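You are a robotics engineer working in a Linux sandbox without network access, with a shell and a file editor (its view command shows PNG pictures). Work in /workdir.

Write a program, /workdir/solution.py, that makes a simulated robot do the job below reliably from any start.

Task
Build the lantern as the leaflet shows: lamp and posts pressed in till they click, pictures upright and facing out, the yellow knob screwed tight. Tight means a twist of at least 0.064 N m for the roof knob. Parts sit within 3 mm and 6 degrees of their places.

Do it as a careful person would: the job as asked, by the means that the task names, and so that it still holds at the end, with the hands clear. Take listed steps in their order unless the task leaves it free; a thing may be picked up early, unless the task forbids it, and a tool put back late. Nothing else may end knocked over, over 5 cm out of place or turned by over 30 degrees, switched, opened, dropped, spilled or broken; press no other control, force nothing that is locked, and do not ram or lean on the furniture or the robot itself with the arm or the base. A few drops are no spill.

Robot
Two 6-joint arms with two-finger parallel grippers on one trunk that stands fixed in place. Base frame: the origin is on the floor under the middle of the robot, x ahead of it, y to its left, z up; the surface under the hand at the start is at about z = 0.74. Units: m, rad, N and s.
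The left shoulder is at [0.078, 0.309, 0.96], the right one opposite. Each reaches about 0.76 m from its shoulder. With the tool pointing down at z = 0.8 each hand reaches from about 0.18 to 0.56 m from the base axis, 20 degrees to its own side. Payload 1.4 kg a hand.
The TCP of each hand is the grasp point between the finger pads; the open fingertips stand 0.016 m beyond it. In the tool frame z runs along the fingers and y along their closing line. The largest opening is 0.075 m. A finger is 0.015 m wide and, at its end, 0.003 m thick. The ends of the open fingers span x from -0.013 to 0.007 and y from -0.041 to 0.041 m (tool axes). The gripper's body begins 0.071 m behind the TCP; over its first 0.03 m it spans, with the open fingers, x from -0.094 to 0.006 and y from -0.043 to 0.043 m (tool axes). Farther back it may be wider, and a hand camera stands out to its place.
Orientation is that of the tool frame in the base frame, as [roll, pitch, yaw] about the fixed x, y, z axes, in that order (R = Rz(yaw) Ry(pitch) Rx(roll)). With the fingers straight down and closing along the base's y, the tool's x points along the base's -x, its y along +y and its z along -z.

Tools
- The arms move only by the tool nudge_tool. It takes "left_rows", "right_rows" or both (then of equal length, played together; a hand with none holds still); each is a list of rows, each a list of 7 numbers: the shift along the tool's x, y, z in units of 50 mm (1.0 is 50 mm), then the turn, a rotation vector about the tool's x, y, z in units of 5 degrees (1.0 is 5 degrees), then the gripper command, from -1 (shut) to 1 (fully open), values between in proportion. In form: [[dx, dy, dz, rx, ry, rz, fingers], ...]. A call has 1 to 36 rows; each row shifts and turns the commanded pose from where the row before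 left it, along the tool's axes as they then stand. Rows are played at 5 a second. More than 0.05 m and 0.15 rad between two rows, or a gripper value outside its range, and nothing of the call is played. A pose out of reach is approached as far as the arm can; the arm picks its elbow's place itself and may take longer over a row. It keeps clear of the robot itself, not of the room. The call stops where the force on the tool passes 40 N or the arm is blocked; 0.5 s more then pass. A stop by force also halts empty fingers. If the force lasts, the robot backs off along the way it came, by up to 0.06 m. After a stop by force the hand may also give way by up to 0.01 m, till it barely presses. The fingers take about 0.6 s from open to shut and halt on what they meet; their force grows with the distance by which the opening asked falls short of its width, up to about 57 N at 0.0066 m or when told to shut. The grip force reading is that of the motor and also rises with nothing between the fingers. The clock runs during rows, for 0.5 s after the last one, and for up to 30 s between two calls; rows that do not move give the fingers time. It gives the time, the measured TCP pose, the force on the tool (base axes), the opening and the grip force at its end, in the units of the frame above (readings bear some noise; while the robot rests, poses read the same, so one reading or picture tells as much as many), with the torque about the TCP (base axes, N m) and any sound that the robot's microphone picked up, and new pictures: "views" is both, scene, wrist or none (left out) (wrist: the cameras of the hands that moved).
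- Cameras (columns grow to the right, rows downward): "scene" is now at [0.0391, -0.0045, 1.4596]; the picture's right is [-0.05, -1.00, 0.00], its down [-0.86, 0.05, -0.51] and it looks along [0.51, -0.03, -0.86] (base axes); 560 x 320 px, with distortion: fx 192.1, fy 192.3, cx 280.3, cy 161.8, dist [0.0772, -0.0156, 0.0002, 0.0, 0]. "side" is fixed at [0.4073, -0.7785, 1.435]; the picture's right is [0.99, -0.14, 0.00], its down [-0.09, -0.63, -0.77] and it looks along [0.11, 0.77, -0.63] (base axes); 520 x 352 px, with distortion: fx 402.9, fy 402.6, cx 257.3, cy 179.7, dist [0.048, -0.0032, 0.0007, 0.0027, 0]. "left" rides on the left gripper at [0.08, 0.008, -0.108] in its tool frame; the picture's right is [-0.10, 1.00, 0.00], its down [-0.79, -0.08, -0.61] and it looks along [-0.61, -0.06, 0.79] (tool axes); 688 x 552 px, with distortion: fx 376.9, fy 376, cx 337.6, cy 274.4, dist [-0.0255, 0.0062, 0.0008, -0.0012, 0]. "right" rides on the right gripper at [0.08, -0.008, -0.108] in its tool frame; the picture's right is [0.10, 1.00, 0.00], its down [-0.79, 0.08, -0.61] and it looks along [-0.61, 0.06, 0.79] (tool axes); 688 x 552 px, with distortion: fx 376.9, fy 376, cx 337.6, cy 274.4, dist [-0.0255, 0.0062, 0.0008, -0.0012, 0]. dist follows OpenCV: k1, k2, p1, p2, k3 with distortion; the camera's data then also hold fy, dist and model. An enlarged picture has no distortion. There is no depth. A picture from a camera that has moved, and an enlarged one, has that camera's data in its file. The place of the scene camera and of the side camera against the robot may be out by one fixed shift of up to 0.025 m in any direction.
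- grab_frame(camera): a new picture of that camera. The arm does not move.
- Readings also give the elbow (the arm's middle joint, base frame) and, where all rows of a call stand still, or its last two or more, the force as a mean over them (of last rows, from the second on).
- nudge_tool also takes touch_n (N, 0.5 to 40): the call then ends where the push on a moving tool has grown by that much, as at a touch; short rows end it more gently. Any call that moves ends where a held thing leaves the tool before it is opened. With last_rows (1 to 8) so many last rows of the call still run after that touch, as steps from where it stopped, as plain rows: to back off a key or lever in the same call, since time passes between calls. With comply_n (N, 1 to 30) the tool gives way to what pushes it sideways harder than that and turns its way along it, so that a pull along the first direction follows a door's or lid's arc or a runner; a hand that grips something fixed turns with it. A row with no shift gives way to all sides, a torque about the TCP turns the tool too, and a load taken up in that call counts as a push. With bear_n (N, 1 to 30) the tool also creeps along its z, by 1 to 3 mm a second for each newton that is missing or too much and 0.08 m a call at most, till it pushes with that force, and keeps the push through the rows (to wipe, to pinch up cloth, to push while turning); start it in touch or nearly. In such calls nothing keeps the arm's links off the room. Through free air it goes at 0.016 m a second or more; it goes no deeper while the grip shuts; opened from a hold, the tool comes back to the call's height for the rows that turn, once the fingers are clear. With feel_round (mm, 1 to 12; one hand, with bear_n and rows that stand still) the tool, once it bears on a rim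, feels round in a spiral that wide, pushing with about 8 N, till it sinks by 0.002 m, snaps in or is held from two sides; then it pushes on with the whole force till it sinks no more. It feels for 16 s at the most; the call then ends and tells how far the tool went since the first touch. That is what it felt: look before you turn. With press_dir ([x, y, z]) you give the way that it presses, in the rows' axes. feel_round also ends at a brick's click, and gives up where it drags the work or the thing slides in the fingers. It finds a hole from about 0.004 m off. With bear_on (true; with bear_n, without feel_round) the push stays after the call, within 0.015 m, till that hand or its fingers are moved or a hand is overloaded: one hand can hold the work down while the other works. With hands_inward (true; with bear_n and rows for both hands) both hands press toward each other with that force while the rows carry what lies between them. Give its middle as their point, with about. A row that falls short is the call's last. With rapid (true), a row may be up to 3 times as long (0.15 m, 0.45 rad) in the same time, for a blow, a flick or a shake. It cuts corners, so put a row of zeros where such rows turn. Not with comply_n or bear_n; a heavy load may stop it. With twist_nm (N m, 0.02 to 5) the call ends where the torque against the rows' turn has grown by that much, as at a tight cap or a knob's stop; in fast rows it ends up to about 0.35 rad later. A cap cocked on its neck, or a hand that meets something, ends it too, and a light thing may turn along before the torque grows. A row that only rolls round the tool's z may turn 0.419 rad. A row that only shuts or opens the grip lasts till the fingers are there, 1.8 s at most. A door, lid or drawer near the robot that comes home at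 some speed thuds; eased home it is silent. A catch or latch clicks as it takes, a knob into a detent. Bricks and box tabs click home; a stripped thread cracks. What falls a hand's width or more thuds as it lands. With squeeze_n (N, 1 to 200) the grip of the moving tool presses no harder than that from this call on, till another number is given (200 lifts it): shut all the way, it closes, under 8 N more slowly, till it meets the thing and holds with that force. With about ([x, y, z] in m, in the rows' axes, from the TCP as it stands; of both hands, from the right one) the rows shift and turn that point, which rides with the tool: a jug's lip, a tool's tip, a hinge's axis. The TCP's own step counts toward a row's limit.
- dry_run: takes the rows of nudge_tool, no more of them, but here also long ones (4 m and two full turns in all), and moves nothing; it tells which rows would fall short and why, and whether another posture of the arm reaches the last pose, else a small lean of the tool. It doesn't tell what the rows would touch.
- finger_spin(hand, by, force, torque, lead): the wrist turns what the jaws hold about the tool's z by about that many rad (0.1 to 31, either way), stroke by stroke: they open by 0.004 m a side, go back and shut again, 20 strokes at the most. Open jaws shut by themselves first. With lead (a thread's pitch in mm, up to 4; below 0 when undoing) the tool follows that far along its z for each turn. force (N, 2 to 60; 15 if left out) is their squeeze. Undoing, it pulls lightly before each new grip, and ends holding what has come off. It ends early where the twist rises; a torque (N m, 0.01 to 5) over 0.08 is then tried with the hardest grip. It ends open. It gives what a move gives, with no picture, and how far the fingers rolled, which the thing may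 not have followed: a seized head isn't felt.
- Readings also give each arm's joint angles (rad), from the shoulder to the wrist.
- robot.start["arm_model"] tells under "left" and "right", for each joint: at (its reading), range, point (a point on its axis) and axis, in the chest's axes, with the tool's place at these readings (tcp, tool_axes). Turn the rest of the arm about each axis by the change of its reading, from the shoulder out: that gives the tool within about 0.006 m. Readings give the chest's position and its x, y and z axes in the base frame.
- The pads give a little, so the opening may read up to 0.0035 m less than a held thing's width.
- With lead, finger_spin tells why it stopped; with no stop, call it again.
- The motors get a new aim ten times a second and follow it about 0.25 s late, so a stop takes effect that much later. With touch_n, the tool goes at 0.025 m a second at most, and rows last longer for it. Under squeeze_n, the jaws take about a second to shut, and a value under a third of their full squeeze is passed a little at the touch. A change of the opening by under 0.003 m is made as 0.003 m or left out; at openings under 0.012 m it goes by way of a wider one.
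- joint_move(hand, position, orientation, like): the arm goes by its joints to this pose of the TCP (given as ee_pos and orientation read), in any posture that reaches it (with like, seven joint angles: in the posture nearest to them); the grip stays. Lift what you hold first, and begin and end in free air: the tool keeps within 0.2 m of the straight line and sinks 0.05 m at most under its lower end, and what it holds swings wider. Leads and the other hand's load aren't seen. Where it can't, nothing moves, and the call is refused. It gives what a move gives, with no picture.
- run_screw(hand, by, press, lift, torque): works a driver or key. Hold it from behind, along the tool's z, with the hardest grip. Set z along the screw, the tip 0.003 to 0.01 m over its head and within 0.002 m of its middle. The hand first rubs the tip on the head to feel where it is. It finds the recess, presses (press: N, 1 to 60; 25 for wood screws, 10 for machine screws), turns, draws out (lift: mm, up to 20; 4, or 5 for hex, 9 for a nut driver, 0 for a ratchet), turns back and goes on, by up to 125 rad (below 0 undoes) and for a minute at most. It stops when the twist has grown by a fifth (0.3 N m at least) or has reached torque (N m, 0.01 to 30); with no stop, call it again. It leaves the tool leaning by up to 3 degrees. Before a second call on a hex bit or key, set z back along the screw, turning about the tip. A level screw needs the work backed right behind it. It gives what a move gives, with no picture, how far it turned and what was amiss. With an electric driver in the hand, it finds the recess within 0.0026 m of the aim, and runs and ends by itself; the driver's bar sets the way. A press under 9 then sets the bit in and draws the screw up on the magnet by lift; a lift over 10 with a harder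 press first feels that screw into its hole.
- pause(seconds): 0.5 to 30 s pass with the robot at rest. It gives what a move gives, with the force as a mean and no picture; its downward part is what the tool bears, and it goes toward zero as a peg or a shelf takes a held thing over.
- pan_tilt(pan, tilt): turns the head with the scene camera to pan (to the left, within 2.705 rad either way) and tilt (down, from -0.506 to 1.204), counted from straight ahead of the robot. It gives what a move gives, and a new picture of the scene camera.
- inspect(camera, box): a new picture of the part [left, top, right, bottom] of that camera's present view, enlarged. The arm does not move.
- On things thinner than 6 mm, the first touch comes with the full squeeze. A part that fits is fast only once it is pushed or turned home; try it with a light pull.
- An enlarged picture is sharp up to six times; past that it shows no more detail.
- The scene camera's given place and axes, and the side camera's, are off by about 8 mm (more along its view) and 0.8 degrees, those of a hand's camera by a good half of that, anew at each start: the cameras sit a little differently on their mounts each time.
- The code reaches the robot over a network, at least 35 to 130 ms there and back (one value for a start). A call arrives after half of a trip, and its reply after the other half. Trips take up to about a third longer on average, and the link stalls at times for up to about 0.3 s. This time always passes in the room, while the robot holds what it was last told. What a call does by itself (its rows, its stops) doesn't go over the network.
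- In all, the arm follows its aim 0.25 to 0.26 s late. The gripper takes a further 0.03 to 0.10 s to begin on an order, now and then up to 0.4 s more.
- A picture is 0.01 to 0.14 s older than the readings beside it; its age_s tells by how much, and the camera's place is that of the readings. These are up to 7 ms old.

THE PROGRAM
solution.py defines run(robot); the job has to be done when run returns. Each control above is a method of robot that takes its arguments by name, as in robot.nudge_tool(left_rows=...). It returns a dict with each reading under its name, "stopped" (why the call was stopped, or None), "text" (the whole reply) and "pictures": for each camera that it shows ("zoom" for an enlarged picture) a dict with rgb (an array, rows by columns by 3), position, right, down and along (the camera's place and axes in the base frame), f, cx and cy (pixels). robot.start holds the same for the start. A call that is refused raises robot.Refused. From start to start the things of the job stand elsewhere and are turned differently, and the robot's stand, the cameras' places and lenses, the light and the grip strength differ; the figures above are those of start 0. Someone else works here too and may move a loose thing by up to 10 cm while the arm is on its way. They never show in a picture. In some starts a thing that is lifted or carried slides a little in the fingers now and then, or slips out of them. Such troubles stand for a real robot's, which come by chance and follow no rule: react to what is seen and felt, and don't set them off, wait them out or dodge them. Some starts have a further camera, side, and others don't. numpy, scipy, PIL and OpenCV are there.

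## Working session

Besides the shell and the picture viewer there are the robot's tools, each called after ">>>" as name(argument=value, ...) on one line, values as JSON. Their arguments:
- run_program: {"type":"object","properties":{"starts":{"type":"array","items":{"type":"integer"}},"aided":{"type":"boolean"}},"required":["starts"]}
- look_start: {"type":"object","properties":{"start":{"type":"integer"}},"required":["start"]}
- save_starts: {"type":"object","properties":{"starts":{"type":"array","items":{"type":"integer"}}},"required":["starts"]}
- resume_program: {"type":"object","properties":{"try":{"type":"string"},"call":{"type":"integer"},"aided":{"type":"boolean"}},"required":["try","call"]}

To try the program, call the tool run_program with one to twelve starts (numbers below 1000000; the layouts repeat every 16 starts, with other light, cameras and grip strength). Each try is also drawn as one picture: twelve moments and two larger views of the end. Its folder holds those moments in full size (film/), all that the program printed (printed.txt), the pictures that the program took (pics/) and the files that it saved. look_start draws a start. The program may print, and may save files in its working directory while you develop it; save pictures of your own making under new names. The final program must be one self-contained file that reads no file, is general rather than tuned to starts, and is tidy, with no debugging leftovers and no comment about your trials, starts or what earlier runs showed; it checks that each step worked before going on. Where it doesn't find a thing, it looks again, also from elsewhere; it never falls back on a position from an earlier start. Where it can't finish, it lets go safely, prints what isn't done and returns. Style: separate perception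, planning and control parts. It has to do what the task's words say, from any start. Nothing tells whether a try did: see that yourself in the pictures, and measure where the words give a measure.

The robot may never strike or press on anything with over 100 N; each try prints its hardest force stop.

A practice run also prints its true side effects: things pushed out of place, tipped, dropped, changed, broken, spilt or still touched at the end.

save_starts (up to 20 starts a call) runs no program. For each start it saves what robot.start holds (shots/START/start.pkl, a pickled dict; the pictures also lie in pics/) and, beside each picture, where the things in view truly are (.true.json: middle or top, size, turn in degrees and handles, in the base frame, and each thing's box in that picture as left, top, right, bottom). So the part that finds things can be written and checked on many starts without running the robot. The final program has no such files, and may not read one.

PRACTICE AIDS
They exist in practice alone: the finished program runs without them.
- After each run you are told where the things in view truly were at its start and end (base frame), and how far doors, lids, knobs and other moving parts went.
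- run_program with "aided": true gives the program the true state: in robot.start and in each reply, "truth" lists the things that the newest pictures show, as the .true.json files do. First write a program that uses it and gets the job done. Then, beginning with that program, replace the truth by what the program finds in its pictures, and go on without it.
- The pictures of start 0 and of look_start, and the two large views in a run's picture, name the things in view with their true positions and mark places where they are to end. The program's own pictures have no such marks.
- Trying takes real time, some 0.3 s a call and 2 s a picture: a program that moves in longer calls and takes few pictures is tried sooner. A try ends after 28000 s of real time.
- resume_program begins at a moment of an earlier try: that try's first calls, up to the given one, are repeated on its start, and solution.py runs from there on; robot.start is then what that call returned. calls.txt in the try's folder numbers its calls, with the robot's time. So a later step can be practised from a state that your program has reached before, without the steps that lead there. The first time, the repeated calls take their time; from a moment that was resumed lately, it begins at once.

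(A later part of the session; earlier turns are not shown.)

```bash
cd /workdir && cat src/g_plan.py
```

```text
# ---------------------------------------------------------------- planning

class Setback(Exception):
    """A step went wrong in a way that may be put right by trying again."""


ROBOT_STAND = Shape([Solid(block((-150, 165), 860, (0, 900))), Solid(block((-100, 10), 100, (900, 1500)))]
                    + [Solid(block((-30, 135), y, (900, 1040))) for y in ((-375, -235), (235, 375))])
LINK_SKINS = [link.skin(45 * MM) for link in LINKS]
APPROACH = 45 * MM
HOVER = 14 * MM
SITE_RADIUS = 0.1
STROKE_STEP = 0.095
DOWN = np.diag([-1.0, 1.0, -1.0])


def is_upright(T):
    return T[2, 2] > 0.75


class Space:
    """The room round one hand, with the other as it stands now or as it will when parked."""

    def __init__(self, world, hand, without=(), parked=False):
        self.hand, self.mishaps = hand, world.mishaps
        other = next(other for other in world.hands.values() if other is not hand)
        placed = [(thing.kind.bulk, thing.T) for thing in world.known() if thing not in without]
        placed += other.pieces(other.inverse(parking(other)) if parked else other.q)
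        self.obstacles = [(shape, inv(T), apply(T, shape.middle)) for shape, T in placed + [(ROBOT_STAND, np.eye(4))]]
        self.costs = {}

    def gaps(self, points, horizon=0.06):
        """How far each point is from the table and from all things."""
        gap = np.minimum(points[:, 2] - TABLE, horizon)
        for shape, back, middle in self.obstacles:
            near = ((points - middle) ** 2).sum(1) < (shape.radius + horizon) ** 2
            if near.any():
                gap[near] = np.minimum(gap[near], shape.distance(apply(back, points[near])))
        return gap

    def slack(self, q, opening, load=np.zeros((0, 3)), margin=2 * MM):
        """The arm's clearance as a share of what it needs, which grows away from the fingertips."""
        T, links = self.hand.limbs(q)
        skin = hand_skin(round(opening))
        arm = np.vstack([apply(link, points) for link, points in zip(links[1:], LINK_SKINS[1:])])
        need = margin + np.r_[0.045 * np.linalg.norm(skin - FINGER_END.mean(0), axis=1), np.zeros(len(load)),
                              np.full(len(arm), 12 * MM)]
        return float((self.gaps(np.vstack([apply(T, skin), apply(T, load), arm])) / need).min())

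    def room(self, q):
        chain = self.hand.chain
        return -1.0 if q is None else min(chain.room(q), chain.room(q + self.hand.errors[0]) + 0.02)

    def cost(self, T, opening, rise):
        """How awkward it is to work at T and to come down to it from that high; infinite if it can't be done."""
        key = T.tobytes(), opening, rise
        if key not in self.costs:
            postures = [self.hand.inverse(T), self.hand.inverse(raised(T, rise))]
            room = min(map(self.room, postures))
            slack = min(self.slack(q, opening) for q in postures) if room > 0.04 else 0
            failures = sum(norm((T - old)[:3, 3]) < 0.12 and norm(rotvec(inv(old) @ T)) < 0.2 for old in self.mishaps)
            self.costs[key] = 0.1 / room + 1 / slack ** 3 + 0.3 * failures ** 2 if slack > 0.95 else np.inf
        return self.costs[key]

    def lifted(self, q, height, inward=0.0):
        """A posture like q with the hand at least that high and drawn in that far."""
        chain = self.hand.chain
        p = chain.forward(q)[:3, 3]
        target = np.r_[p[:2] - inward * unit((p - chain.foot)[:2]), max(height, p[2])]
        for _ in range(8):
            miss = np.clip(target - chain.forward(q)[:3, 3], -0.05, 0.05)
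            rows = chain.jacobian(q) * np.array([1, 1, 1, 0.1, 0.1, 0.1])[:, None]
            q = q + np.linalg.solve(rows.T @ rows + 1e-3 * np.eye(6), rows[:3].T @ miss)
            q = np.clip(q, chain.range[:, 0] + 0.12, chain.range[:, 1] - 0.12)
        return q

    def route(self, start, goal, opening, load, margin):
        """Postures to pass on the way from start to goal, with less than the margin only if it has to be."""
        ends = [(self.hand.forward(q), 0.8 * self.slack(q, opening, load, margin) - 0.1) for q in (start, goal)]

        def clear(a, b):
            steps = int(abs(b - a).max() / 0.04) + 2
            for s in np.random.default_rng(0).permutation(steps) + 1:
                q = a + (b - a) * s / steps
                T = self.hand.forward(q)
                need = min([1.0] + [min(slack, 1.3 * slack) + distance_between(T, end) / 0.05 for end, slack in ends])
                if self.slack(q, opening, load, margin) < need:
                    return False
            return True

        low = min(end[2, 3] for end, _ in ends)
        ways = [[]] + [[(start, low + rise, inward), (goal, low + rise, inward)]
                       for inward in (0, 0.08, 0.16) for rise in np.arange(0.03, 0.32, 0.04)]
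        ways += [[(start, low + rise, 0), (start, low + rise, 0.12), (goal, low + rise, 0.12), (goal, low + rise, 0)]
                 for rise in np.arange(0.05, 0.36, 0.05)]
        for way in ways:
            path = [start] + [self.lifted(*via) for via in way] + [goal]
            if all(clear(a, b) for a, b in zip(path, path[1:])):
                return path[1:]
        if margin < 4 * MM:
            raise Setback('no free way for the %s arm' % self.hand.side)
        return self.route(start, goal, opening, load, margin / 2)


def distance_between(A, B):
    step = twist(inv(A) @ B)
    return norm(step[:3]) + 0.1 * norm(step[3:])


@dataclass
class Grasp:
    """A tool pose that takes a part, the part's width there and how much wider the fingers open, in mm."""
    tool: np.ndarray
    width: float
    cost: float
    gape: float = 14


def tilted(closing, down, tilt):
    """Tool axes for a closing line; below zero tilt the camera's side is down."""
    z = rot(closing * tilt * DEG) @ down
    return np.array([cross(closing, z), closing, z]).T


def upright_grasps(kind, T, tilts):
    axis, sides = T[:3, 2], 12 if kind is LAMP else kind.sides
    for k, tilt in product(range(sides), tilts):
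        R = tilted(T[:3, :3] @ rot(EZ * k * 2 * np.pi / sides) @ EY, -axis, tilt)
        side = cross(axis, R[:, 1])
        aside = (8 + 0.4 * tilt) * MM * (kind is PANEL) - R @ PAD @ side * (kind is not KNOB or tilt != 0)
        p = T[:3, 3] + axis * (kind.floor * MM - (FINGER_END @ R.T @ axis).min()) + side * aside
        yield Grasp(pose(p, R), kind.width, abs(tilt - kind.tilt) / 40)


def lying_grasps(kind, T, tilts):
    axis = T[:3, 2]
    across = unit(cross(EZ, axis))
    down = cross(across, axis)
    for sign, tilt in product((1, -1), tilts):
        R = tilted(sign * across, down, tilt)
        end = FINGER_END @ R.T
        p = T[:3, 3] + axis * (kind.floor * MM - (end @ axis).min()) + down * (kind.bite * MM - (end @ down).max())
        yield Grasp(pose(p, R), kind.width, abs(tilt) / 150)
        if kind.ends:
            low, high, past = kind.ends
            R = tilted(sign * axis, down, tilt)
            p = T[:3, 3] + (axis * (low + high) / 2 + R[:, 2] * past) * MM - R @ FINGER_END.mean(0)
            yield Grasp(pose(p, R), high - low, 0.8 + abs(tilt) / 150)


def cramped_grasps(kind, T):
    """Narrow and skewed grasps, good enough to get a loose part out of a tight spot."""
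    for grasp in (upright_grasps if is_upright(T) else lying_grasps)(kind, T, (-45, -30, -15, -7, 0, 7, 15, 30)):
        for bank, skew in product((-12, -6, 0, 6, 12), (-12, 0, 12)):
            yield Grasp(grasp.tool @ pose(PAD) @ turn(np.array([bank, 0, skew]) * DEG) @ pose(-PAD), grasp.width,
                        grasp.cost + (abs(bank) + abs(skew)) / 30, 8 + abs(skew) / 4)


def grasps(kind, T):
    if is_upright(T):
        return upright_grasps(kind, T, (0,) if kind is KNOB else (-40, -30, -20, -10, 0, 10, 20))
    return lying_grasps(kind, T, (-52, -47, -35, -20, 0, 15, 30, 35))


def leans(kind, grasp):
    """A grasp, and for a panel also with the lean that its slot allows, which lengthens the reach."""
    return [replace(grasp, tool=grasp.tool @ turn(EX * lean * DEG), cost=grasp.cost + abs(lean) / 4)
            for lean in ((0, -4, 4) if kind is PANEL else (0,))]


def footing(T):
    """A part's frame without the roll that it has when it lies."""
    if is_upright(T):
        return T
    across = unit(cross(EZ, T[:3, 2]))
    return pose(T[:3, 3], np.array([cross(across, T[:3, 2]), across, T[:3, 2]]).T)


def squared_up(kind, hold):
    """How a part sits in the tool once the pads have centred and aligned it."""
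    closing, middle = hold[1, :3], np.zeros(3)
    if kind.ends and abs(closing[2]) > 0.7:
        middle = EZ * np.mean(kind.ends[:2]) * MM
    normal = unit(closing * (1, 1, 0) if kind.ends and not middle.any() else closing.round())
    hold = pose(PAD) @ turn(cross(hold[:3, :3] @ normal, EY)) @ pose(-PAD) @ hold
    return pose(-EY * apply(hold, middle)[1]) @ hold


def setting(kind, goal, hold):
    """The tool pose that brings a held part to its goal; the knob may be let go leaning, as it rights itself."""
    tool = goal @ inv(hold)
    if kind is KNOB and is_upright(goal):
        tilt = angle_about(tool[:3, 1], -EZ, tool[:3, 2])
        lean = np.clip(np.clip(tilt, -47 * DEG, 30 * DEG) - tilt, -14 * DEG, 14 * DEG)
        pivot = pose(goal[:3, 3])
        tool = raised(pivot @ turn(tool[:3, 1] * lean) @ inv(pivot) @ tool, abs(lean) * kind.width / 2 * MM)
    return tool


@dataclass
class Move:
    """One hand takes a part by a grasp and brings it to a goal."""
    cost: float = np.inf
    hand: Hand = None
    grasp: Grasp = None
    goal: np.ndarray = None
    final: bool = True


def cheapest(moves):
    return min(moves, key=lambda move: move.cost, default=Move())


class Transfer:
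    """Plans how to bring a part to one of its goals with a single grasp; each goal may have a cost of its own."""

    def __init__(self, spaces, kind, goals, rise=0.0, costs=repeat(0.0)):
        self.spaces, self.kind, self.rise = spaces, kind, max(rise + HOVER, 30 * MM)
        self.goals = sorted(zip(costs, goals), key=lambda item: item[0])
        self.endings = {}

    def ending(self, space, hold, width):
        """The best goal for a part held that way."""
        best = Move()
        for cost, goal in self.goals:
            if cost < best.cost and (tool := setting(self.kind, goal, hold))[2, 2] < -0.45:
                best = cheapest([best, Move(cost + space.cost(tool, width + 10, self.rise), space.hand, None, goal)])
        return best

    def direct(self, T, options=grasps):
        best = Move()
        for space, plain in product(self.spaces, options(self.kind, T)):
            hold = inv(plain.tool) @ T
            key = space, (hold.round(3) + 0.0).tobytes()
            for grasp in leans(self.kind, plain):
                if key in self.endings and self.endings[key].cost + grasp.cost >= best.cost:
                    continue
                cost = grasp.cost + space.cost(grasp.tool, grasp.width + grasp.gape, APPROACH)
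                if cost < best.cost:
                    if key not in self.endings:
                        self.endings[key] = self.ending(space, hold, grasp.width)
                    end = self.endings[key]
                    best = cheapest([best, replace(end, cost=end.cost + cost, grasp=grasp)])
        return best


class Planner:
    """Chooses grasps, resting places, viewpoints and the building site."""

    def __init__(self, world):
        self.world = world
        self.site = None

    def free_spots(self, load, radius, count=10):
        """Well spread, roomy spots on the table that one of the arms reaches with ease."""
        roomy = self.world.elbow_room > max(0.06, radius - 0.01)
        grid, gap = SPOTS[roomy], np.minimum(0.7 * self.world.elbow_room[roomy] + 0.8 * radius, radius + 0.08)
        for thing in self.world.known():
            if thing not in load:
                gap = np.minimum(gap, flat_distance(grid, thing))
        if self.world.lamp not in load:
            gap = np.minimum(gap, np.linalg.norm(grid[:, :2] - self.site[:2, 3], axis=1) - SITE_RADIUS)
        reach = np.min([abs(np.linalg.norm((grid - hand.chain.foot)[:, :2], axis=1) - 0.35)
                        for hand in self.world.hands.values()], axis=0)
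        merit = np.where(gap > radius + 15 * MM, gap - 0.4 * reach - 0.15 * grid[:, 1] ** 2, -np.inf)
        spots = []
        while len(spots) < count and np.isfinite(merit).any():
            spots.append(grid[merit.argmax()])
            merit[np.linalg.norm(grid - spots[-1], axis=1) < 0.075] = -np.inf
        return spots

    def resting_places(self, thing, way, turns=12):
        """Poses on the free table for a part that rests in the given way."""
        radius = np.linalg.norm(apply(way, thing.kind.bulk.corners)[:, :2], axis=1).max()
        return [pose(spot) @ turn(EZ * k * 2 * np.pi / turns) @ way
                for spot in self.free_spots([thing], radius) for k in range(turns)]

    def spaces(self, *things):
        without = [rider for thing in things for rider in self.world.with_riders(thing)]
        return [Space(self.world, hand, without, True) for hand in self.world.hands.values()]

    def stages(self, thing):
        """Where a loose part may be set down to be taken anew; the lamp may also be rolled, to turn its peg."""
        rolls = (0, -36, 36) if thing.kind is LAMP and not is_upright(thing.T) else (0,)
        return [T @ turn(EZ * roll * DEG) for T in self.resting_places(thing, way_of(thing)) for roll in rolls]

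    def next_move(self, thing, goals, rise=0.0):
        """The first move of the best way to one of the goals, with up to two rests on the table."""
        spaces, kind = self.spaces(thing), thing.kind
        onward = Transfer(spaces, kind, goals, rise)
        best = onward.direct(thing.T)
        for bearable in (3, 5):
            if best.cost > bearable and thing.parent is None:
                stages = self.stages(thing)
                onward = Transfer(spaces, kind, stages, costs=[onward.direct(T).cost + 0.5 for T in stages])
                best = cheapest([best, replace(onward.direct(thing.T), final=False)])
        if not np.isfinite(best.cost) and thing.parent is None:
            best = replace(onward.direct(thing.T, cramped_grasps), final=False)
        if not np.isfinite(best.cost):
            raise Setback('no way to bring the %s to its place' % kind.name)
        return best

    def onward(self, thing, goals, rise, width):
        """The best move on for a part as it now sits in the fingers."""
        spaces = [space for space in self.spaces(thing) if space.hand is thing.parent]
        return Transfer(spaces, thing.kind, goals, rise).ending(spaces[0], thing.local, width)

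    def stroke(self, hand, knob):
        """The headings through which a hand at the knob can turn it clockwise without letting go."""
        space, yaws = Space(self.world, hand), [yaw_of(hand.T)]
        for step in (STROKE_STEP, -STROKE_STEP):
            while len(yaws) < 50 and space.room(hand.inverse(on_knob(knob, yaws[-1] + step))) > 0.05:
                yaws.append(yaws[-1] + step)
            yaws.reverse()
        spare = max(len(yaws) - 35, 0)
        return yaws[::-1][spare // 2:][:35]

    def nearest_hand(self, point):
        return min(self.world.hands.values(), key=lambda hand: norm(hand.chain.foot - point))

    def likely_sites(self, count=24):
        """Poses of the base, each with a rough cost: between the arms, and clear of the edge and the fixed things."""
        world = self.world
        roomy = (world.elbow_room > 0.065) & (np.indices(world.elbow_room.shape).sum(0) % 2 == 0)
        grid, foot = SPOTS[roomy], self.nearest_hand(world.panel_rack.middle).chain.foot
        cost = ((np.linalg.norm((grid - foot)[:, :2], axis=1) - 0.3) / 0.04) ** 2 + (grid[:, 1] / 0.15) ** 2
        cost += shortfall(world.elbow_room[roomy], 0.09) + shortfall(ROBOT_STAND.distance(grid), 0.11)
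        sites = []
        for way in (turn(EZ * yaw * DEG) @ BASE.rests[0] for yaw in (0, 22.5, 45, 67.5)):
            outline = grid[:, None] + apply(way, BASE.bulk.skin(0.03))
            gap = np.min([flat_distance(outline, thing) - 0.1 * thing.kind.shape.radius for thing in world.known()
                          if thing.kind in (LEAFLET, POST_RACK, PANEL_RACK, STAND)], axis=(0, 2))
            sites += zip(cost + shortfall(gap, 0.02) + 100 * (gap < 0.008), [pose(spot) @ way for spot in grid])
        return sorted(sites, key=lambda site: site[0])[:count]

    def choose_site(self):
        """Settles where to build, so that each seat is in easy reach from its rack."""
        world = self.world
        parts = world.posts + world.panels
        spaces = [self.spaces(part, *world.loose) for part in parts]
        seats = [POST_SEATS[k:k + 4] for k in range(0, 16, 4)] + [[seat] for seat in PANEL_SEATS]

        def effort(site):
            transfers = [Transfer(space, part.kind, site @ np.array(seat), part.kind.depth * MM)
                         for part, space, seat in zip(parts, spaces, seats)]
            return sum(min(transfer.direct(part.T).cost, 9) for part, transfer in zip(parts, transfers))

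        self.site = min(self.likely_sites(), key=lambda site: site[0] + effort(site[1]))[1]

    def viewpoints(self, hand, point, margin, ranges=(0.24, 0.32, 0.42)):
        """Free postures from which the hand's camera sees a point above its fingertips."""
        space, mount = Space(self.world, hand, parked=True), self.world.cameras[hand.side].local
        bearing = np.arctan2(*(point - hand.chain.foot)[1::-1])
        postures = []
        for yaw, tilt, bank in product((-80, -40, 0, 40, 80), (5, 25, 45, 60), (-20, 0, 20)):
            R = rot(EZ * bearing) @ rot(-EY * tilt * DEG) @ rot(EX * bank * DEG) @ rot(EZ * yaw * DEG) @ DOWN
            for far in ranges:
                q = hand.inverse(pose(point - R @ apply(mount, far * unit([0, -0.36, 1])), R))
                if space.room(q) > 0.15 and space.slack(q, 75, margin=margin) > 1:
                    postures.append(q)
                    break
        return postures

    def peg_view(self, hand, part):
        """The posture from which the hand's camera best sees the underside of a part, if there is any."""
        mount = self.world.cameras[hand.side].local

        def cost(q):
            back = inv(hand.forward(q) @ mount)
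            facing = -unit(inv(back @ part.T)[:3, 3])[2]
            corners = apply(back @ part.T, part.kind.bulk.corners)
            hidden = np.any([other.kind.bulk.hides(back @ other.T, corners, 2 * MM)
                             for other in self.world.known() if other is not part], axis=0)
            return 0.05 * norm(q - hand.q) - min(facing, 0.6) + hidden.mean()

        return min(self.viewpoints(hand, part.T[:3, 3], 25 * MM, (0.2, 0.26, 0.32)), key=cost, default=None)


def shortfall(distance, wanted):
    return (np.maximum(wanted - distance, 0) / 0.015) ** 2


def way_of(thing):
    """The way in which a thing rests now; if it lies on its side, with its axis level."""
    if is_upright(thing.T):
        return pose([*-thing.middle[:2], -TABLE]) @ thing.T
    return thing.kind.rests[0] @ inv(footing(thing.T)) @ thing.T


def on_knob(knob, yaw):
    """The tool pose that turns an upright knob about its axis, with the fingertips well clear of the roof."""
    return pose(apply(knob.T, EZ * (6.5 * MM + FINGER_END[0, 2])), rot(EZ * (yaw + np.pi)) @ DOWN)


def flat_distance(points, thing):
    """Distance of points from a thing's outline on the table."""
    edges = ConvexHull(apply(thing.T, thing.kind.bulk.corners)[:, :2]).equations
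    return (points[..., :2] @ edges[:, :2].T + edges[:, 2]).max(-1)


def parking(hand, bearing=None):
    """The tool pose in which a hand waits: drawn in, high and swung to its own side."""
    bearing = np.sign(hand.chain.foot[1]) * 45 * DEG if bearing is None else bearing
    return pose([*hand.chain.foot[:2], 0], rot(EZ * bearing)) @ pose([0.25, 0, 1.02], rot(-EY * 15 * DEG) @ DOWN)


class Fitting:
    """A part and its seat on another: of the given seats, the one nearest to a pose."""

    def __init__(self, part, target, seats, near):
        self.part, self.target = part, target
        self.seat = min(seats, key=lambda seat: distance_between(target.T @ seat, near))
        self.entry = part.kind.depth * MM

    def tool(self, height):
        """The tool pose that holds the part this high over its seat."""
        return raised(self.target.T @ self.seat, height) @ inv(self.part.local)

    def foot(self):
        """The held part's lowest point, in the tool's frame."""
        return apply(self.part.local, self.part.kind.feet.mean(0))

    def miss(self):
        return inv(self.target.T @ self.seat) @ self.part.T

    def height(self):
        return self.miss()[2, 3]

    def aside(self):
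        """How far the part's foot is from being over its seat, at its worst corner."""
        feet = self.part.kind.feet
        return abs(apply(self.miss(), feet) - feet)[:, :2].max()

    def entered(self):
        return self.part.known and self.height() < self.entry - self.part.kind.started * MM and self.aside() < 3 * MM

    def seated(self, tolerance):
        return self.entered() and self.height() < tolerance and tilt_of(self.miss()) < 3 * DEG

    def assume(self, height, sigma):
        """Takes it that the part stands about this high in its seat."""
        self.part.put(Frame(raised(self.seat, max(height, 0))), self.target)
        self.part.loosen(sigma, self.part.T)


POST_SEATS = [quarter @ at(CORNER, CORNER, 0) @ spin for quarter in QUARTERS for spin in POST.spins]
# A panel's picture faces along its y, so outward in these seats.
PANEL_SEATS = [quarter @ at(0, CORNER, 0) for quarter in QUARTERS]
ROOF_SEATS = [spin @ at(0, 0, POST_HEIGHT - SKIRT) for spin in ROOF.spins]
KNOB_SEATS = [spin @ at(0, 0, BOSS) for spin in KNOB.spins]
SEATS = {LAMP: LAMP.spins, POST: POST_SEATS, PANEL: PANEL_SEATS, ROOF: ROOF_SEATS, KNOB: KNOB_SEATS}


def berths(world, part):
    """The things that can take a part, each with its vacant seats: the lantern first, then the part's rack."""
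    kind = part.kind
    holders = [(world.roof if kind is KNOB else world.base, SEATS[kind])] if kind in SEATS else []
    if rack := {POST: world.post_rack, PANEL: world.panel_rack}.get(kind):
        holders.append((rack, [slot @ spin for slot in rack.kind.slots for spin in kind.spins]))
    others = [other for other in world.known() if other.kind is kind and other is not part]
    return [(holder, [seat for seat in seats
                      if all(norm((other.T - holder.T @ seat)[:3, 3]) > 20 * MM for other in others)])
            for holder, seats in holders]
```

```bash
cd /workdir && cat src/d_vision.py && cat exp/slid.py && cat build.sh
```

```text
# ---------------------------------------------------------------- perception: pictures

def ramp(v, zero, one):
    return np.clip((v - zero) / (one - zero), 0, 1)


def likeness(rgb, paint):
    """How much each colour looks like the paint, from 0 to 1."""
    r, g, b = (rgb[..., k] + 1.5 for k in range(3))
    if paint == 'red':
        plain = ramp(g / r - 0.6 * np.clip((b - g) / r + 0.1, 0, 0.4), 0.48, 0.36)
        shiny = ramp(g / r, 0.78, 0.68) * ramp((g - b) / np.maximum(r - b, 1), 0.28, 0.15)
        return np.maximum(plain, 0.3 * shiny) * ramp(r, 10, 22) * ramp(b / r, 1.1, 0.9)
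    if paint in ('brown', 'hole'):
        plain = ramp(g / r, 0.74, 0.66) * ramp(b / g, 0.35, 0.5)
        shiny = ramp(g / r, 0.94, 0.88) * ramp(b / g, 0.62, 0.7) * ramp(r, 205, 175)
        return np.maximum(plain, 0.3 * shiny) * ramp(g / r, 0.38, 0.48) * ramp(b / g, 1.05, 0.92)
    if paint == 'yellow':
        return ramp(b / g, 0.52, 0.38) * ramp(g / r, 0.55, 0.66) * ramp(g / r, 1.1, 0.98)
    if paint == 'teal':
        return ramp(r / g, 0.8, 0.55) * ramp(b / g, 0.55, 0.7) * ramp(b / g, 1.3, 1.15)
    if paint == 'wood':
        return ramp(b / r, 0.68, 0.62) * ramp(b / r, 0.3, 0.38) * ramp(g / r, 0.6, 0.68) * ramp(r, 60, 90)
    if paint == 'pale':
        return ramp(b / r, 0.64, 0.76) * ramp(r, 70, 100)
    if paint == 'grey':
        return ramp(b / r, 0.72, 0.88) * ramp(b / r, 1.45, 1.3) * ramp(r, 30, 50)
    if paint == 'dark':
        return ramp(r, 115, 85) * ramp(b / r, 0.48, 0.6) * ramp(g / r, 0.66, 0.74) * ramp(g / r, 1.7, 1.4)
    return ramp(np.maximum(r, g), 150, 50)


class View:
    """A picture without distortion, and its camera's pose as read."""

    def __init__(self, camera, picture):
        self.camera = camera
        rgb = np.asarray(picture['rgb'], np.uint8)
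        self.f, self.centre = picture['f'], np.array([picture['cx'], picture['cy']]) - 0.5
        self.size = np.array(rgb.shape[1::-1])
        if 'dist' in picture:
            lens, ideal = ([[self.f, 0, self.centre[0]], [0, fy, self.centre[1]], [0, 0, 1]]
                           for fy in (picture['fy'], self.f))
            maps = cv2.initUndistortRectifyMap(np.array(lens), np.array(picture['dist'], float), None,
                                               np.array(ideal), rgb.shape[1::-1], cv2.CV_32FC1)
            rgb = cv2.remap(rgb, *maps, cv2.INTER_CUBIC, borderMode=cv2.BORDER_REPLICATE)
        self.rgb = rgb
        axes = np.array([picture['right'], picture['down'], picture['along']]).T
        self.pose = pose(picture['position'], Rotation.from_matrix(axes).as_matrix())
        self.blurs = {}

    def blurred(self, sigma):
        key = round(np.log2(sigma) * 2) / 2
        if key not in self.blurs:
            self.blurs[key] = cv2.GaussianBlur(self.rgb.astype(np.float32), (0, 0), 2 ** key)
        return self.blurs[key]

    def project(self, points):
        points = np.asarray(points)
        return self.f * points[..., :2] / np.maximum(points[..., 2:], 1e-3) + self.centre

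    def rays(self, pixels):
        flat = (np.asarray(pixels, float) - self.centre) / self.f
        return np.concatenate([flat, np.ones_like(flat[..., :1])], -1)

    def holds(self, pixels, margin=3):
        return ((pixels > margin) & (pixels < self.size - 1 - margin)).all(-1)

    def colours(self, pixels, sigma=0.7):
        at = np.asarray(pixels, np.float32).reshape(len(pixels), -1, 2)
        values = cv2.remap(self.blurred(sigma), at[..., 0], at[..., 1], cv2.INTER_LINEAR,
                           borderMode=cv2.BORDER_REPLICATE)
        return values.reshape(np.shape(pixels)[:-1] + (3,))


# ---------------------------------------------------------------- perception: fitting shapes to edges

class EdgeMatch:
    """A shape's visible edge samples, each paired with an edge in the picture."""

    def __init__(self, view, shape, T, reach, covers=(), fine=False):
        index, outline = shape.visible_edges(T)
        points = apply(T, shape.points[index])
        keep = view.holds(view.project(points)) & (points[:, 2] > 0.02) & (outline | fine)
        for other, place, grow in covers:
            keep[keep] = ~other.hides(place, points[keep], grow)
        index, outline, points = index[keep], outline[keep], points[keep]
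        self.view, self.local, self.outline = view, shape.points[index], outline
        self.paints = shape.paints[index]
        self.weight = np.zeros(len(index))
        self.normal = self.found = np.zeros((len(index), 2))
        if len(index):
            pixels = view.project(points)
            along = unit(view.project(points + 1e-4 * shape.tangents[index] @ T[:3, :3].T) - pixels)
            outward = (shape.first + shape.second)[index]
            outward = np.where((self.paints == 'hole')[:, None], shape.second[index], outward)
            outward = view.project(points + 1e-4 * outward @ T[:3, :3].T) - pixels
            normal = along[:, ::-1] * (1, -1)
            self.normal = normal * np.where((normal * outward).sum(1) < 0, -1, 1)[:, None]
            self.found = pixels + self.normal * (self.search(pixels, along, reach, fine)[:, None] if reach else 0)

    def search(self, pixels, along, reach, fine):
        """Offset of the likeliest colour step along each normal; sets the weights."""
        step = max(1.0, reach / 12)
        half = int(np.ceil(reach / step)) + 3
        offsets = np.arange(-half, half + 1) * step
        line = pixels[:, None] + offsets[None, :, None] * self.normal[:, None]
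        colour = sum(self.view.colours(line + s * step * along[:, None], 0.7 * step) for s in (-1.5, 0, 1.5)) / 3
        slope = np.linalg.norm(colour[:, 2:] - colour[:, :-2], axis=2)
        before, here, after = slope[:, 1:-3], slope[:, 2:-2], slope[:, 3:-1]
        inner, outer = colour[:, 1:-5], colour[:, 5:-1]
        score = np.zeros_like(here)
        for paint in set(self.paints):
            rows = self.paints == paint
            a, b = likeness(inner[rows], paint), likeness(outer[rows], paint)
            if paint == 'hole':
                score[rows] = (0.3 + 0.7 * a) * ramp(outer[rows][..., 0] / (inner[rows][..., 0] + 1), 0.85, 0.6)
            elif paint == 'black':
                darker = ramp(inner[rows][..., 0] / (outer[rows][..., 0] + 1), 0.92, 0.75)
                score[rows] = ramp(a, 0, 0.3) * darker * self.outline[rows, None]
            else:
                alike = 0.3 if fine or paint == 'pale' else 0.0
                score[rows] = np.where(self.outline[rows, None], a * (1 - (1 - alike) * b), 0.6 * np.sqrt(a * b))
        score *= ramp(here, 2.5, 12) * here / (here + 8) * ((here >= before) & (here > after))
        best = (score * np.exp(-0.7 * (offsets[3:-3] / reach) ** 2)).argmax(1)
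        pick = np.arange(len(best)), best
        self.weight = np.where(score[pick] > 0.06, score[pick], 0) * np.where(self.paints == 'hole', 3, 1)
        bend = np.minimum(before[pick] - 2 * here[pick] + after[pick], -1e-6)
        return offsets[3:-3][best] + step * np.clip(0.5 * (before[pick] - after[pick]) / bend, -0.5, 0.5)

    def errors(self, T):
        """Distances in pixels from the found edges, and their slopes for a twist of the shape."""
        points = apply(T, self.local)
        error = ((self.view.project(points) - self.found) * self.normal).sum(1)
        depth = points[:, 2:]
        g = np.c_[self.normal, -(self.normal * points[:, :2] / depth).sum(1)] * self.view.f / depth @ T[:3, :3]
        return error, np.c_[g, np.cross(self.local, g)]


class Fit:
    """Pose of a shape in a camera's frame, refined from a guess with the given covariance."""

    def __init__(self, view, shape, guess, covariance, reach, covers=(), start=None):
        prior = np.linalg.inv(covariance)
        T = guess if start is None else start
        grain = max(1.0, shape.roughness * view.f / apply(T, shape.middle)[2])
        reaches = [max(reach / grain, 3.0)]
        while reaches[-1] > 3.0:
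            reaches.append(max(3.0, reaches[-1] * 0.6))
        for radius in np.array(reaches + [2.0]) * grain:
            match = EdgeMatch(view, shape, T, radius, covers, fine=radius < 5 * grain)
            for scale in np.array([1.0, 0.7, 0.45, 0.3]) * radius:
                error, J = match.errors(T)
                weight = match.weight / (1 + (error / scale) ** 2) ** 2 / max(grain, radius / 3) ** 2
                pull = J.T @ (weight * error) + prior @ twist(inv(guess) @ T)
                T = T @ untwist(-np.linalg.solve((J.T * weight) @ J + prior, pull))
        error, J = match.errors(T)
        # Blur and rounded edges shift a whole outline in or out, so that much is left open.
        swell = weight * match.outline
        slack = 1 / (swell.sum() + 1 / (0.3 + 0.06 * MM * view.f / T[2, 3]) ** 2)
        self.information = (J.T * weight) @ J - np.outer(J.T @ swell, J.T @ swell) * slack
        self.slope = J.T @ (weight * error) - J.T @ swell * (swell @ error) * slack
        self.pose, self.match = T, match
        self.agree = (match.weight > 0) & (abs(error) < 1.2 * grain)
        self.count = int(self.agree.sum())
        self.score = self.count - 0.3 * np.sum(match.outline & ~self.agree)
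        rim = match.outline & ~shape.hides(T, 2 * apply(T, match.local), -0.1 * MM)
        self.share = self.agree[rim].sum() / max(1, rim.sum())
        self.merit = self.share * (match.outline.sum() / max(1, shape.visible_edges(T)[1].sum())) ** 0.4


def in_line(shape, T, other, place, slack):
    """Whether two shapes can overlap as the camera sees them."""
    a, b = apply(T, shape.middle), apply(place, other.middle)
    if norm(b) < 1.2 * other.radius:
        return True
    return norm(unit(a) - unit(b)) < 1.2 * ((shape.radius + slack) / norm(a) + other.radius / norm(b))


def slide(view, shape, guesses, reach, covers=()):
    """The best of the guesses after sliding each across the picture by up to reach pixels."""
    size = shape.radius / guesses[0][2, 3] * view.f
    step = float(np.clip(min(reach / 14, size / 12), 1, 8))
    colour = cv2.resize(view.rgb.astype(np.float32), None, fx=1 / step, fy=1 / step, interpolation=cv2.INTER_AREA)
    n = int(np.ceil(reach / step))
    maps = {}
    for paint in set(shape.paints):
        value = likeness(colour, paint)
        if paint == 'hole':
            value = 2.5 * np.clip(colour[..., 0], 20, 70) / 50
        maps[paint] = np.pad(cv2.GaussianBlur(value.astype(np.float32), (0, 0), 0.8), n + 3, 'edge')
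    dy, dx = np.mgrid[-n:n + 1, -n:n + 1]
    best = (-1.0, guesses[0])
    whole = shape.visible_edges(guesses[0])[1].sum()
    for T in guesses:
        match = EdgeMatch(view, shape, T, 0, covers)
        pixels = (match.found + 0.5) / step - 0.5
        score = np.zeros(dx.shape, np.float32)
        for sign in (1, -1):
            for (x, y), paint in zip((pixels - sign * 1.5 * match.normal + 3).round().astype(int), match.paints):
                score += sign * maps[paint][y:y + 2 * n + 1, x:x + 2 * n + 1]
        score *= np.exp(-0.25 * (dx * dx + dy * dy) / n ** 2) / (len(pixels) + 0.5 * whole)
        k = np.unravel_index(score.argmax(), score.shape)
        if score[k] > best[0]:
            depth = apply(T, shape.middle)[2]
            best = (float(score[k]), pose(np.array([dx[k], dy[k], 0]) * step * depth / view.f) @ T)
    return best
exec(open('/workdir/exp/st.py').read())
import multiprocessing as mp
def view_of(d,r):
    rgb=cv2.imdecode(np.fromfile('%s/s%03d.bin'%(d,r['shot']),np.uint8),1); P=r['pose']
    return View(r['camera'],dict(rgb=rgb,f=r['f'],cx=r['centre'][0]+.5,cy=r['centre'][1]+.5,position=P[:3,3],right=P[:3,0],down=P[:3,1],along=P[:3,2]))
def job(d):
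    F=pickle.load(open(d+'/fits.pkl','rb')); out=[]; n=0
    for l in open(d+'/log.txt'):
        m=re.search(r' v(\d+) (\w+) (\w+) ok \S+ \[\d+, \d+, \d+',l)
        if not m: continue
        r=F[int(m[1])]; v=view_of(d,r); sh=eval(m[3].upper()).shape; cov=[(eval(s),T,g) for s,T,g in r['covers']]; G=r['guess']; n+=1
        f=Eyes.fit(None,v,sh,G,r['cov'],cov); cov=[c for c in cov if in_line(sh,G,*c[:2],.02)]
        down=-v.pose[2,:3]; loose=r['cov']+np.diag(spread(1,1)**2); scale=v.f/apply(G,sh.middle)[2]
        g=max((Fit(v,sh,pose(down*k*MM)@G,loose,np.clip(1.5*MM*scale,4,12),cov) for k in range(3,22,3)),key=lambda f:f.score)
        if g.score>f.score+3 and norm((g.pose-f.pose)[:3,3])>1.5*MM:
            out.append('%s v%s %s %s %.0f(%.2f) -> %.0f(%.2f) %s'%(d[14:],m[1],m[2],m[3],f.score,f.share,g.score,g.share,v.pose[:3,:3]@(g.pose-f.pose)[:3,3]/MM))
    return n,out
with mp.Pool(2) as p:
    N=0
    for n,o in p.imap(job,sorted(glob.glob('/workdir/runs/'+sys.argv[1]))):
        N+=n
        for l in o[:14]: print(l,flush=True)
    print(N)
#!/bin/bash
# usage: build.sh final | build.sh [LAST] [RESUME file] [extra file]
cd /workdir
if [ "$1" = final ]; then cat src/*.py > solution.py; exit; fi
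cat src/*.py exp/dev.py $3 > solution.py
echo "LAST=${1:-99}; RESUME='${2:+/workdir/$2}'; KEEP=True" >> solution.py
python exp/lint.py
```

```bash
cd /workdir && cat exp/dev.py && grep -n "STEP\|==\|Setback" runs/045_start114/log.txt | head -60
```

```text
# ================================================================ DEV
import pickle, time, traceback, os
np.set_printoptions(precision=1, suppress=True, linewidth=220)
DEV = dict(n=0, calls=0, truth={}, t0=time.time(), t=0)
def say(*a):
    with open('log.txt', 'a') as f: print('[%d]' % DEV['calls'], *a, file=f)
def _draw(view, m, T):
    im = view.rgb.copy()
    if len(m.local):
        e, _ = m.errors(T)
        for p, w, ee in zip(view.project(apply(T, m.local)), m.weight, e):
            c = (0, 255, 0) if w > 0 and abs(ee) < 1.2 else (255, 0, 255) if w > 0 else (0, 80, 255)
            if abs(p).max() < 5000: cv2.circle(im, tuple((p * 16).round().astype(int).tolist()), 14, c, -1, cv2.LINE_AA, 4)
    return im
def _save(tag, view, fit, extra):
    DEV['n'] += 1
    name = 'v%03d_%s_%s' % (DEV['n'], view.camera, tag.replace(' ', ''))
    cv2.imwrite(name + '.jpg', _draw(view, fit.match, fit.pose)[:, :, ::-1], [1, 85])
    DEV.setdefault('fits', {})[DEV['n']] = dict(tag=tag, camera=view.camera, f=view.f, centre=view.centre, pose=view.pose, shot=view.shot, result=fit.pose, **extra)
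    return name[:4]
def _names(covers):
    names = {id(v.shape): k + '.shape' for k, v in globals().items() if isinstance(v, Kind)}
    names.update({id(PALM): 'PALM', id(CAMERA_MOUNT): 'CAMERA_MOUNT'}); names.update({id(l): 'LINKS[%d]' % i for i, l in enumerate(LINKS)})
    return [(names.get(id(s)) or 'fingers(%d)' % round(2 * (s.corners[:, 1].max() / MM - FINGER_SECTIONS[-1][3])), T, g) for s, T, g in covers]
def hook(cls, name):
    def deco(f):
        old = getattr(cls, name)
        setattr(cls, name, lambda *a, **k: f(old, *a, **k))
    return deco
@hook(View, '__init__')
def _(old, self, camera, picture):
    old(self, camera, picture); self.shot = DEV['shot'] = DEV.get('shot', 0) + 1
    if KEEP: DEV.setdefault('shots', {})[self.shot] = cv2.imencode('.jpg', self.rgb, [1, 97, cv2.IMWRITE_JPEG_SAMPLING_FACTOR, cv2.IMWRITE_JPEG_SAMPLING_FACTOR_444])[1].tobytes()
@hook(Eyes, 'fit')
def _(old, self, view, shape, guess, covariance, covers):
    f = old(self, view, shape, guess, covariance, covers); DEV['fit'] = (f, dict(guess=guess, cov=covariance, covers=_names(covers))); return f
@hook(Belief, 'surprise')
def _(old, *a):
    s = old(*a); DEV.setdefault('su', []).append(round(s)); return s
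@hook(Eyes, 'measure')
def _(old, self, view, thing, *a, **k):
    DEV['fit'] = None; DEV['su'] = []; C = self.world.cameras[view.camera].T
    ok = old(self, view, thing, *a, **k)
    if DEV['fit']:
        f, ex = DEV['fit']; d = twist(inv(ex['guess']) @ f.pose); R = (C @ f.pose)[:3, :3]
        say('   ', _save(thing.kind.name, view, f, ex), view.camera, thing.kind.name, 'ok' if ok else 'NOT SEEN', '%.2f/%d' % (f.share, f.count), DEV['su'], R @ d[:3] / MM, R @ d[3:] / DEG)
    return ok
@hook(Eyes, 'mount_wrist')
def _(old, self, side):
    DEV['su'] = []; ok = old(self, side); f, ex = DEV['fit']
    say('   ', _save('fingers', f.match.view, f, ex), 'mount', side, ok, '%.2f' % f.share, DEV['su']); return ok
@hook(Eyes, 'best_rest')
def _(old, self, view, kind, spot, covers):
    f = old(self, view, kind, spot, covers); T = self.world.cameras[view.camera].T
    say('   ', _save('find' + kind.name, view, f, dict(spot=spot, cam=T, covers=_names(covers))), 'find', view.camera, kind.name, '%.2f/%d' % (f.share, f.count), apply(T @ f.pose, kind.shape.middle) / MM, 'yaw %.0f tilt %.0f' % (yaw_of(T @ f.pose) / DEG, tilt_of(T @ f.pose) / DEG))
    return f
@hook(Arm, 'glide')
def _(old, self, postures, *a, **k):
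    try: return old(self, postures, *a, **k)
    finally:
        point = DEV.get('point', PAD); T = self.hand.forward(postures[-1]); DEV.setdefault('tries', []).append((apply(self.hand.T, point) - apply(T, point)) / MM)
        if VERBOSE: say('      glide', len(postures), DEV['tries'][-1], 'dq', ((self.hand.q - postures[-1]) * 1e3).round().astype(int), 'lag', (self.lag() * 1e3).round().astype(int))
@hook(Arm, 'push')
def _(old, self, force, point, *a, **k):
    T = self.hand.T; r = old(self, force, point, *a, **k)
    say('      push', force, (apply(self.hand.T, point) - apply(T, point)) / MM)
    return r
VERBOSE = False
@hook(Arm, 'settle')
def _(old, self, T, tolerance, point=PAD, *a, **k):
    DEV['point'] = point; DEV['tries'] = []; r = old(self, T, tolerance, point, *a, **k); DEV['point'] = PAD
    if DEV['tries']: say('    settle', np.linalg.norm(np.array(DEV['tries'])[:, :2], axis=1), (apply(self.hand.T, point) - apply(T, point)) / MM, rotvec(self.hand.T @ inv(T)) / DEG)
    return r
@hook(Planner, 'next_move')
def _(old, self, thing, *a, **k):
    t = time.time(); m = old(self, thing, *a, **k); g = m.grasp.tool
    say('  PLAN %s from %s %s w%.0f c=%.1f tilt %.0f yaw %.0f -> %s %s %.1fs' % (thing.kind.name, thing.middle / MM, m.hand.side, m.grasp.width, m.cost, angle_about(g[:3, 1], -EZ, g[:3, 2]) / DEG, np.arctan2(-g[0, 1], g[1, 1]) / DEG, m.goal[:3, 3] / MM, '' if m.final else 'STAGE', time.time() - t))
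    return m
@hook(Setback, '__init__')
def _(old, self, *a): old(self, *a); say('  SETBACK', a[0][:80])
@hook(Builder, 'watch')
def _(old, self, arm, fitting):
    old(self, arm, fitting); say('  watch', twist(fitting.miss()) / spread(1, 1), 'aside %.1f' % (fitting.aside() / MM))
@hook(Builder, 'check_hold')
def _(old, self, arm, part, *o):
    L = part.local; r = old(self, arm, part, *o); d = twist(part.local @ inv(L)) / spread(1, 1)
    if abs(d).max() > 1.5 or not o: say('  hold', 'w %.1f' % (arm.hand.width / MM), d, r)
    return r
@hook(Builder, 'leave')
def _(old, self, fitting):
    try: old(self, fitting)
    finally: say('  left', fitting.part.known, fitting.part.clicked, twist(fitting.miss()) / spread(1, 1))
@hook(Arm, 'close')
def _(old, self, *a):
    r = old(self, *a); k = self.world.knob; say('  closed %.1f' % r, k.local[:3, 3] / MM if k.parent is self.world.roof else ''); return r
@hook(Arm, 'turn')
def _(old, self, *a):
    tip = lambda: (self.hand.T[2, 3] - self.world.knob.T[2, 3]) / MM - 15
    z = tip(); r = old(self, *a); say('  turned %.2f tips %.1f %.1f' % (r, z, tip())); return r
@hook(Planner, 'stroke')
def _(old, self, *a):
    r = old(self, *a); say('  stroke', len(r)); return r
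@hook(Builder, 'search')
def _(old, self, thing):
    say('  SEARCH', thing.kind.name); return old(self, thing)
class Spy:
    def __init__(self, robot): DEV['robot'] = robot
    def __reduce__(self): return (str, ('robot',))
    def __getattr__(self, name):
        robot = DEV['robot']; f = getattr(robot, name)
        if name in ('start', 'Refused'): return f
        def call(**k):
            DEV['calls'] += 1
            try: r = f(**k)
            except robot.Refused as e: say('REFUSED', name, e); raise
            DEV['t'] = r.get('t', DEV['t']); DEV['last'] = r
            if name not in ('inspect', 'grab_frame', 'pan_tilt'):
                odd = [l for l in r['text'].split('\n') if l.split(':')[0] not in robot.start and 'allow' not in l and 'mean' not in l and 'queeze' not in l and 'stops so far' not in l]
                if odd or r['stopped']: say('    >>', name, [l[:150] for l in odd])
            return r
        return call
def truth(b, *names):
    r = DEV['robot'].grab_frame(camera='scene'); DEV['calls'] += 1
    for t in r.get('truth', {}).get('things', []) if isinstance(r.get('truth'), dict) else r.get('truth', []):
        if not names or any(n in t['name'] for n in names):
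            near = min(b.world.known(), key=lambda th: norm(th.middle - t['centre']) + (th.kind.name != t['name'].split()[-1]))
            say('    TRUTH', t['name'], np.array(t['centre']) / MM, t.get('yaw'), t.get('tilt'), 'mine off', (near.middle - t['centre']) / MM, '%.1f' % (yaw_of(near.T) / DEG))
class _P(pickle.Pickler):
    def persistent_id(self, o):
        if isinstance(o, Spy): return 'Spy'
        if isinstance(o, Kind): return next(k for k, v in globals().items() if v is o)
        if isinstance(o, type) and globals().get(o.__name__) is o and o.__module__ == Spy.__module__: return o.__name__
class _U(pickle.Unpickler):
    def persistent_load(self, k): return Spy(DEV['robot']) if k == 'Spy' else globals()[k]
def checkpoint(b, index):
    for v in b.eyes.lenses.values(): v.blurs = {}; v.rgb = v.rgb[:2, :2]
    _P(open('state_%d.pkl' % DEV['calls'], 'wb')).dump((b, index, DEV['calls']))
def run(robot):
    first = 0
    if RESUME:
        DEV['robot'] = robot; b, first, DEV['calls'] = _U(open(RESUME, 'rb')).load()
    else: b = Builder(Spy(robot))
    try:
        for i, (name, step) in [(i, s) for i, s in enumerate(b.steps(), 1) if first <= i < LAST]:
            say('STEP', i, name, 'real %.0fs' % (time.time() - DEV['t0']))
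            if i > 1: checkpoint(b, i)
            if hasattr(b, 'attempt'):
                if not b.attempt(step): say('GAVE UP', name); print('GAVE UP', name); break
            else: step()
        else: say("ALL DONE"); checkpoint(b, LAST)
        if 'extra' in globals(): extra(b)
        elif LAST == 99: b.attempt(b.stand_clear)
        if 'truth' in robot.start and b.world.known(): truth(b)
    except Exception: traceback.print_exc(file=__import__('sys').stdout)
    print('END real %.0fs cpu %.0fs' % (time.time() - DEV['t0'], time.process_time()))
    pickle.dump(DEV.get('fits'), open('fits.pkl', 'wb'))
    for k, v in DEV.get('shots', {}).items(): open('s%03d.bin' % k, 'wb').write(v)
1:[0] STEP 1 looking over the table real 0s
25:[39] STEP 2 finding the parts real 118s
26:[40] STEP 3 the lamp real 154s
85:[121] STEP 4 the base real 325s
106:[151] STEP 5 post 1 real 370s
135:[183] STEP 6 post 2 real 442s
163:[211] STEP 7 post 3 real 504s
191:[238] STEP 8 post 4 real 565s
```

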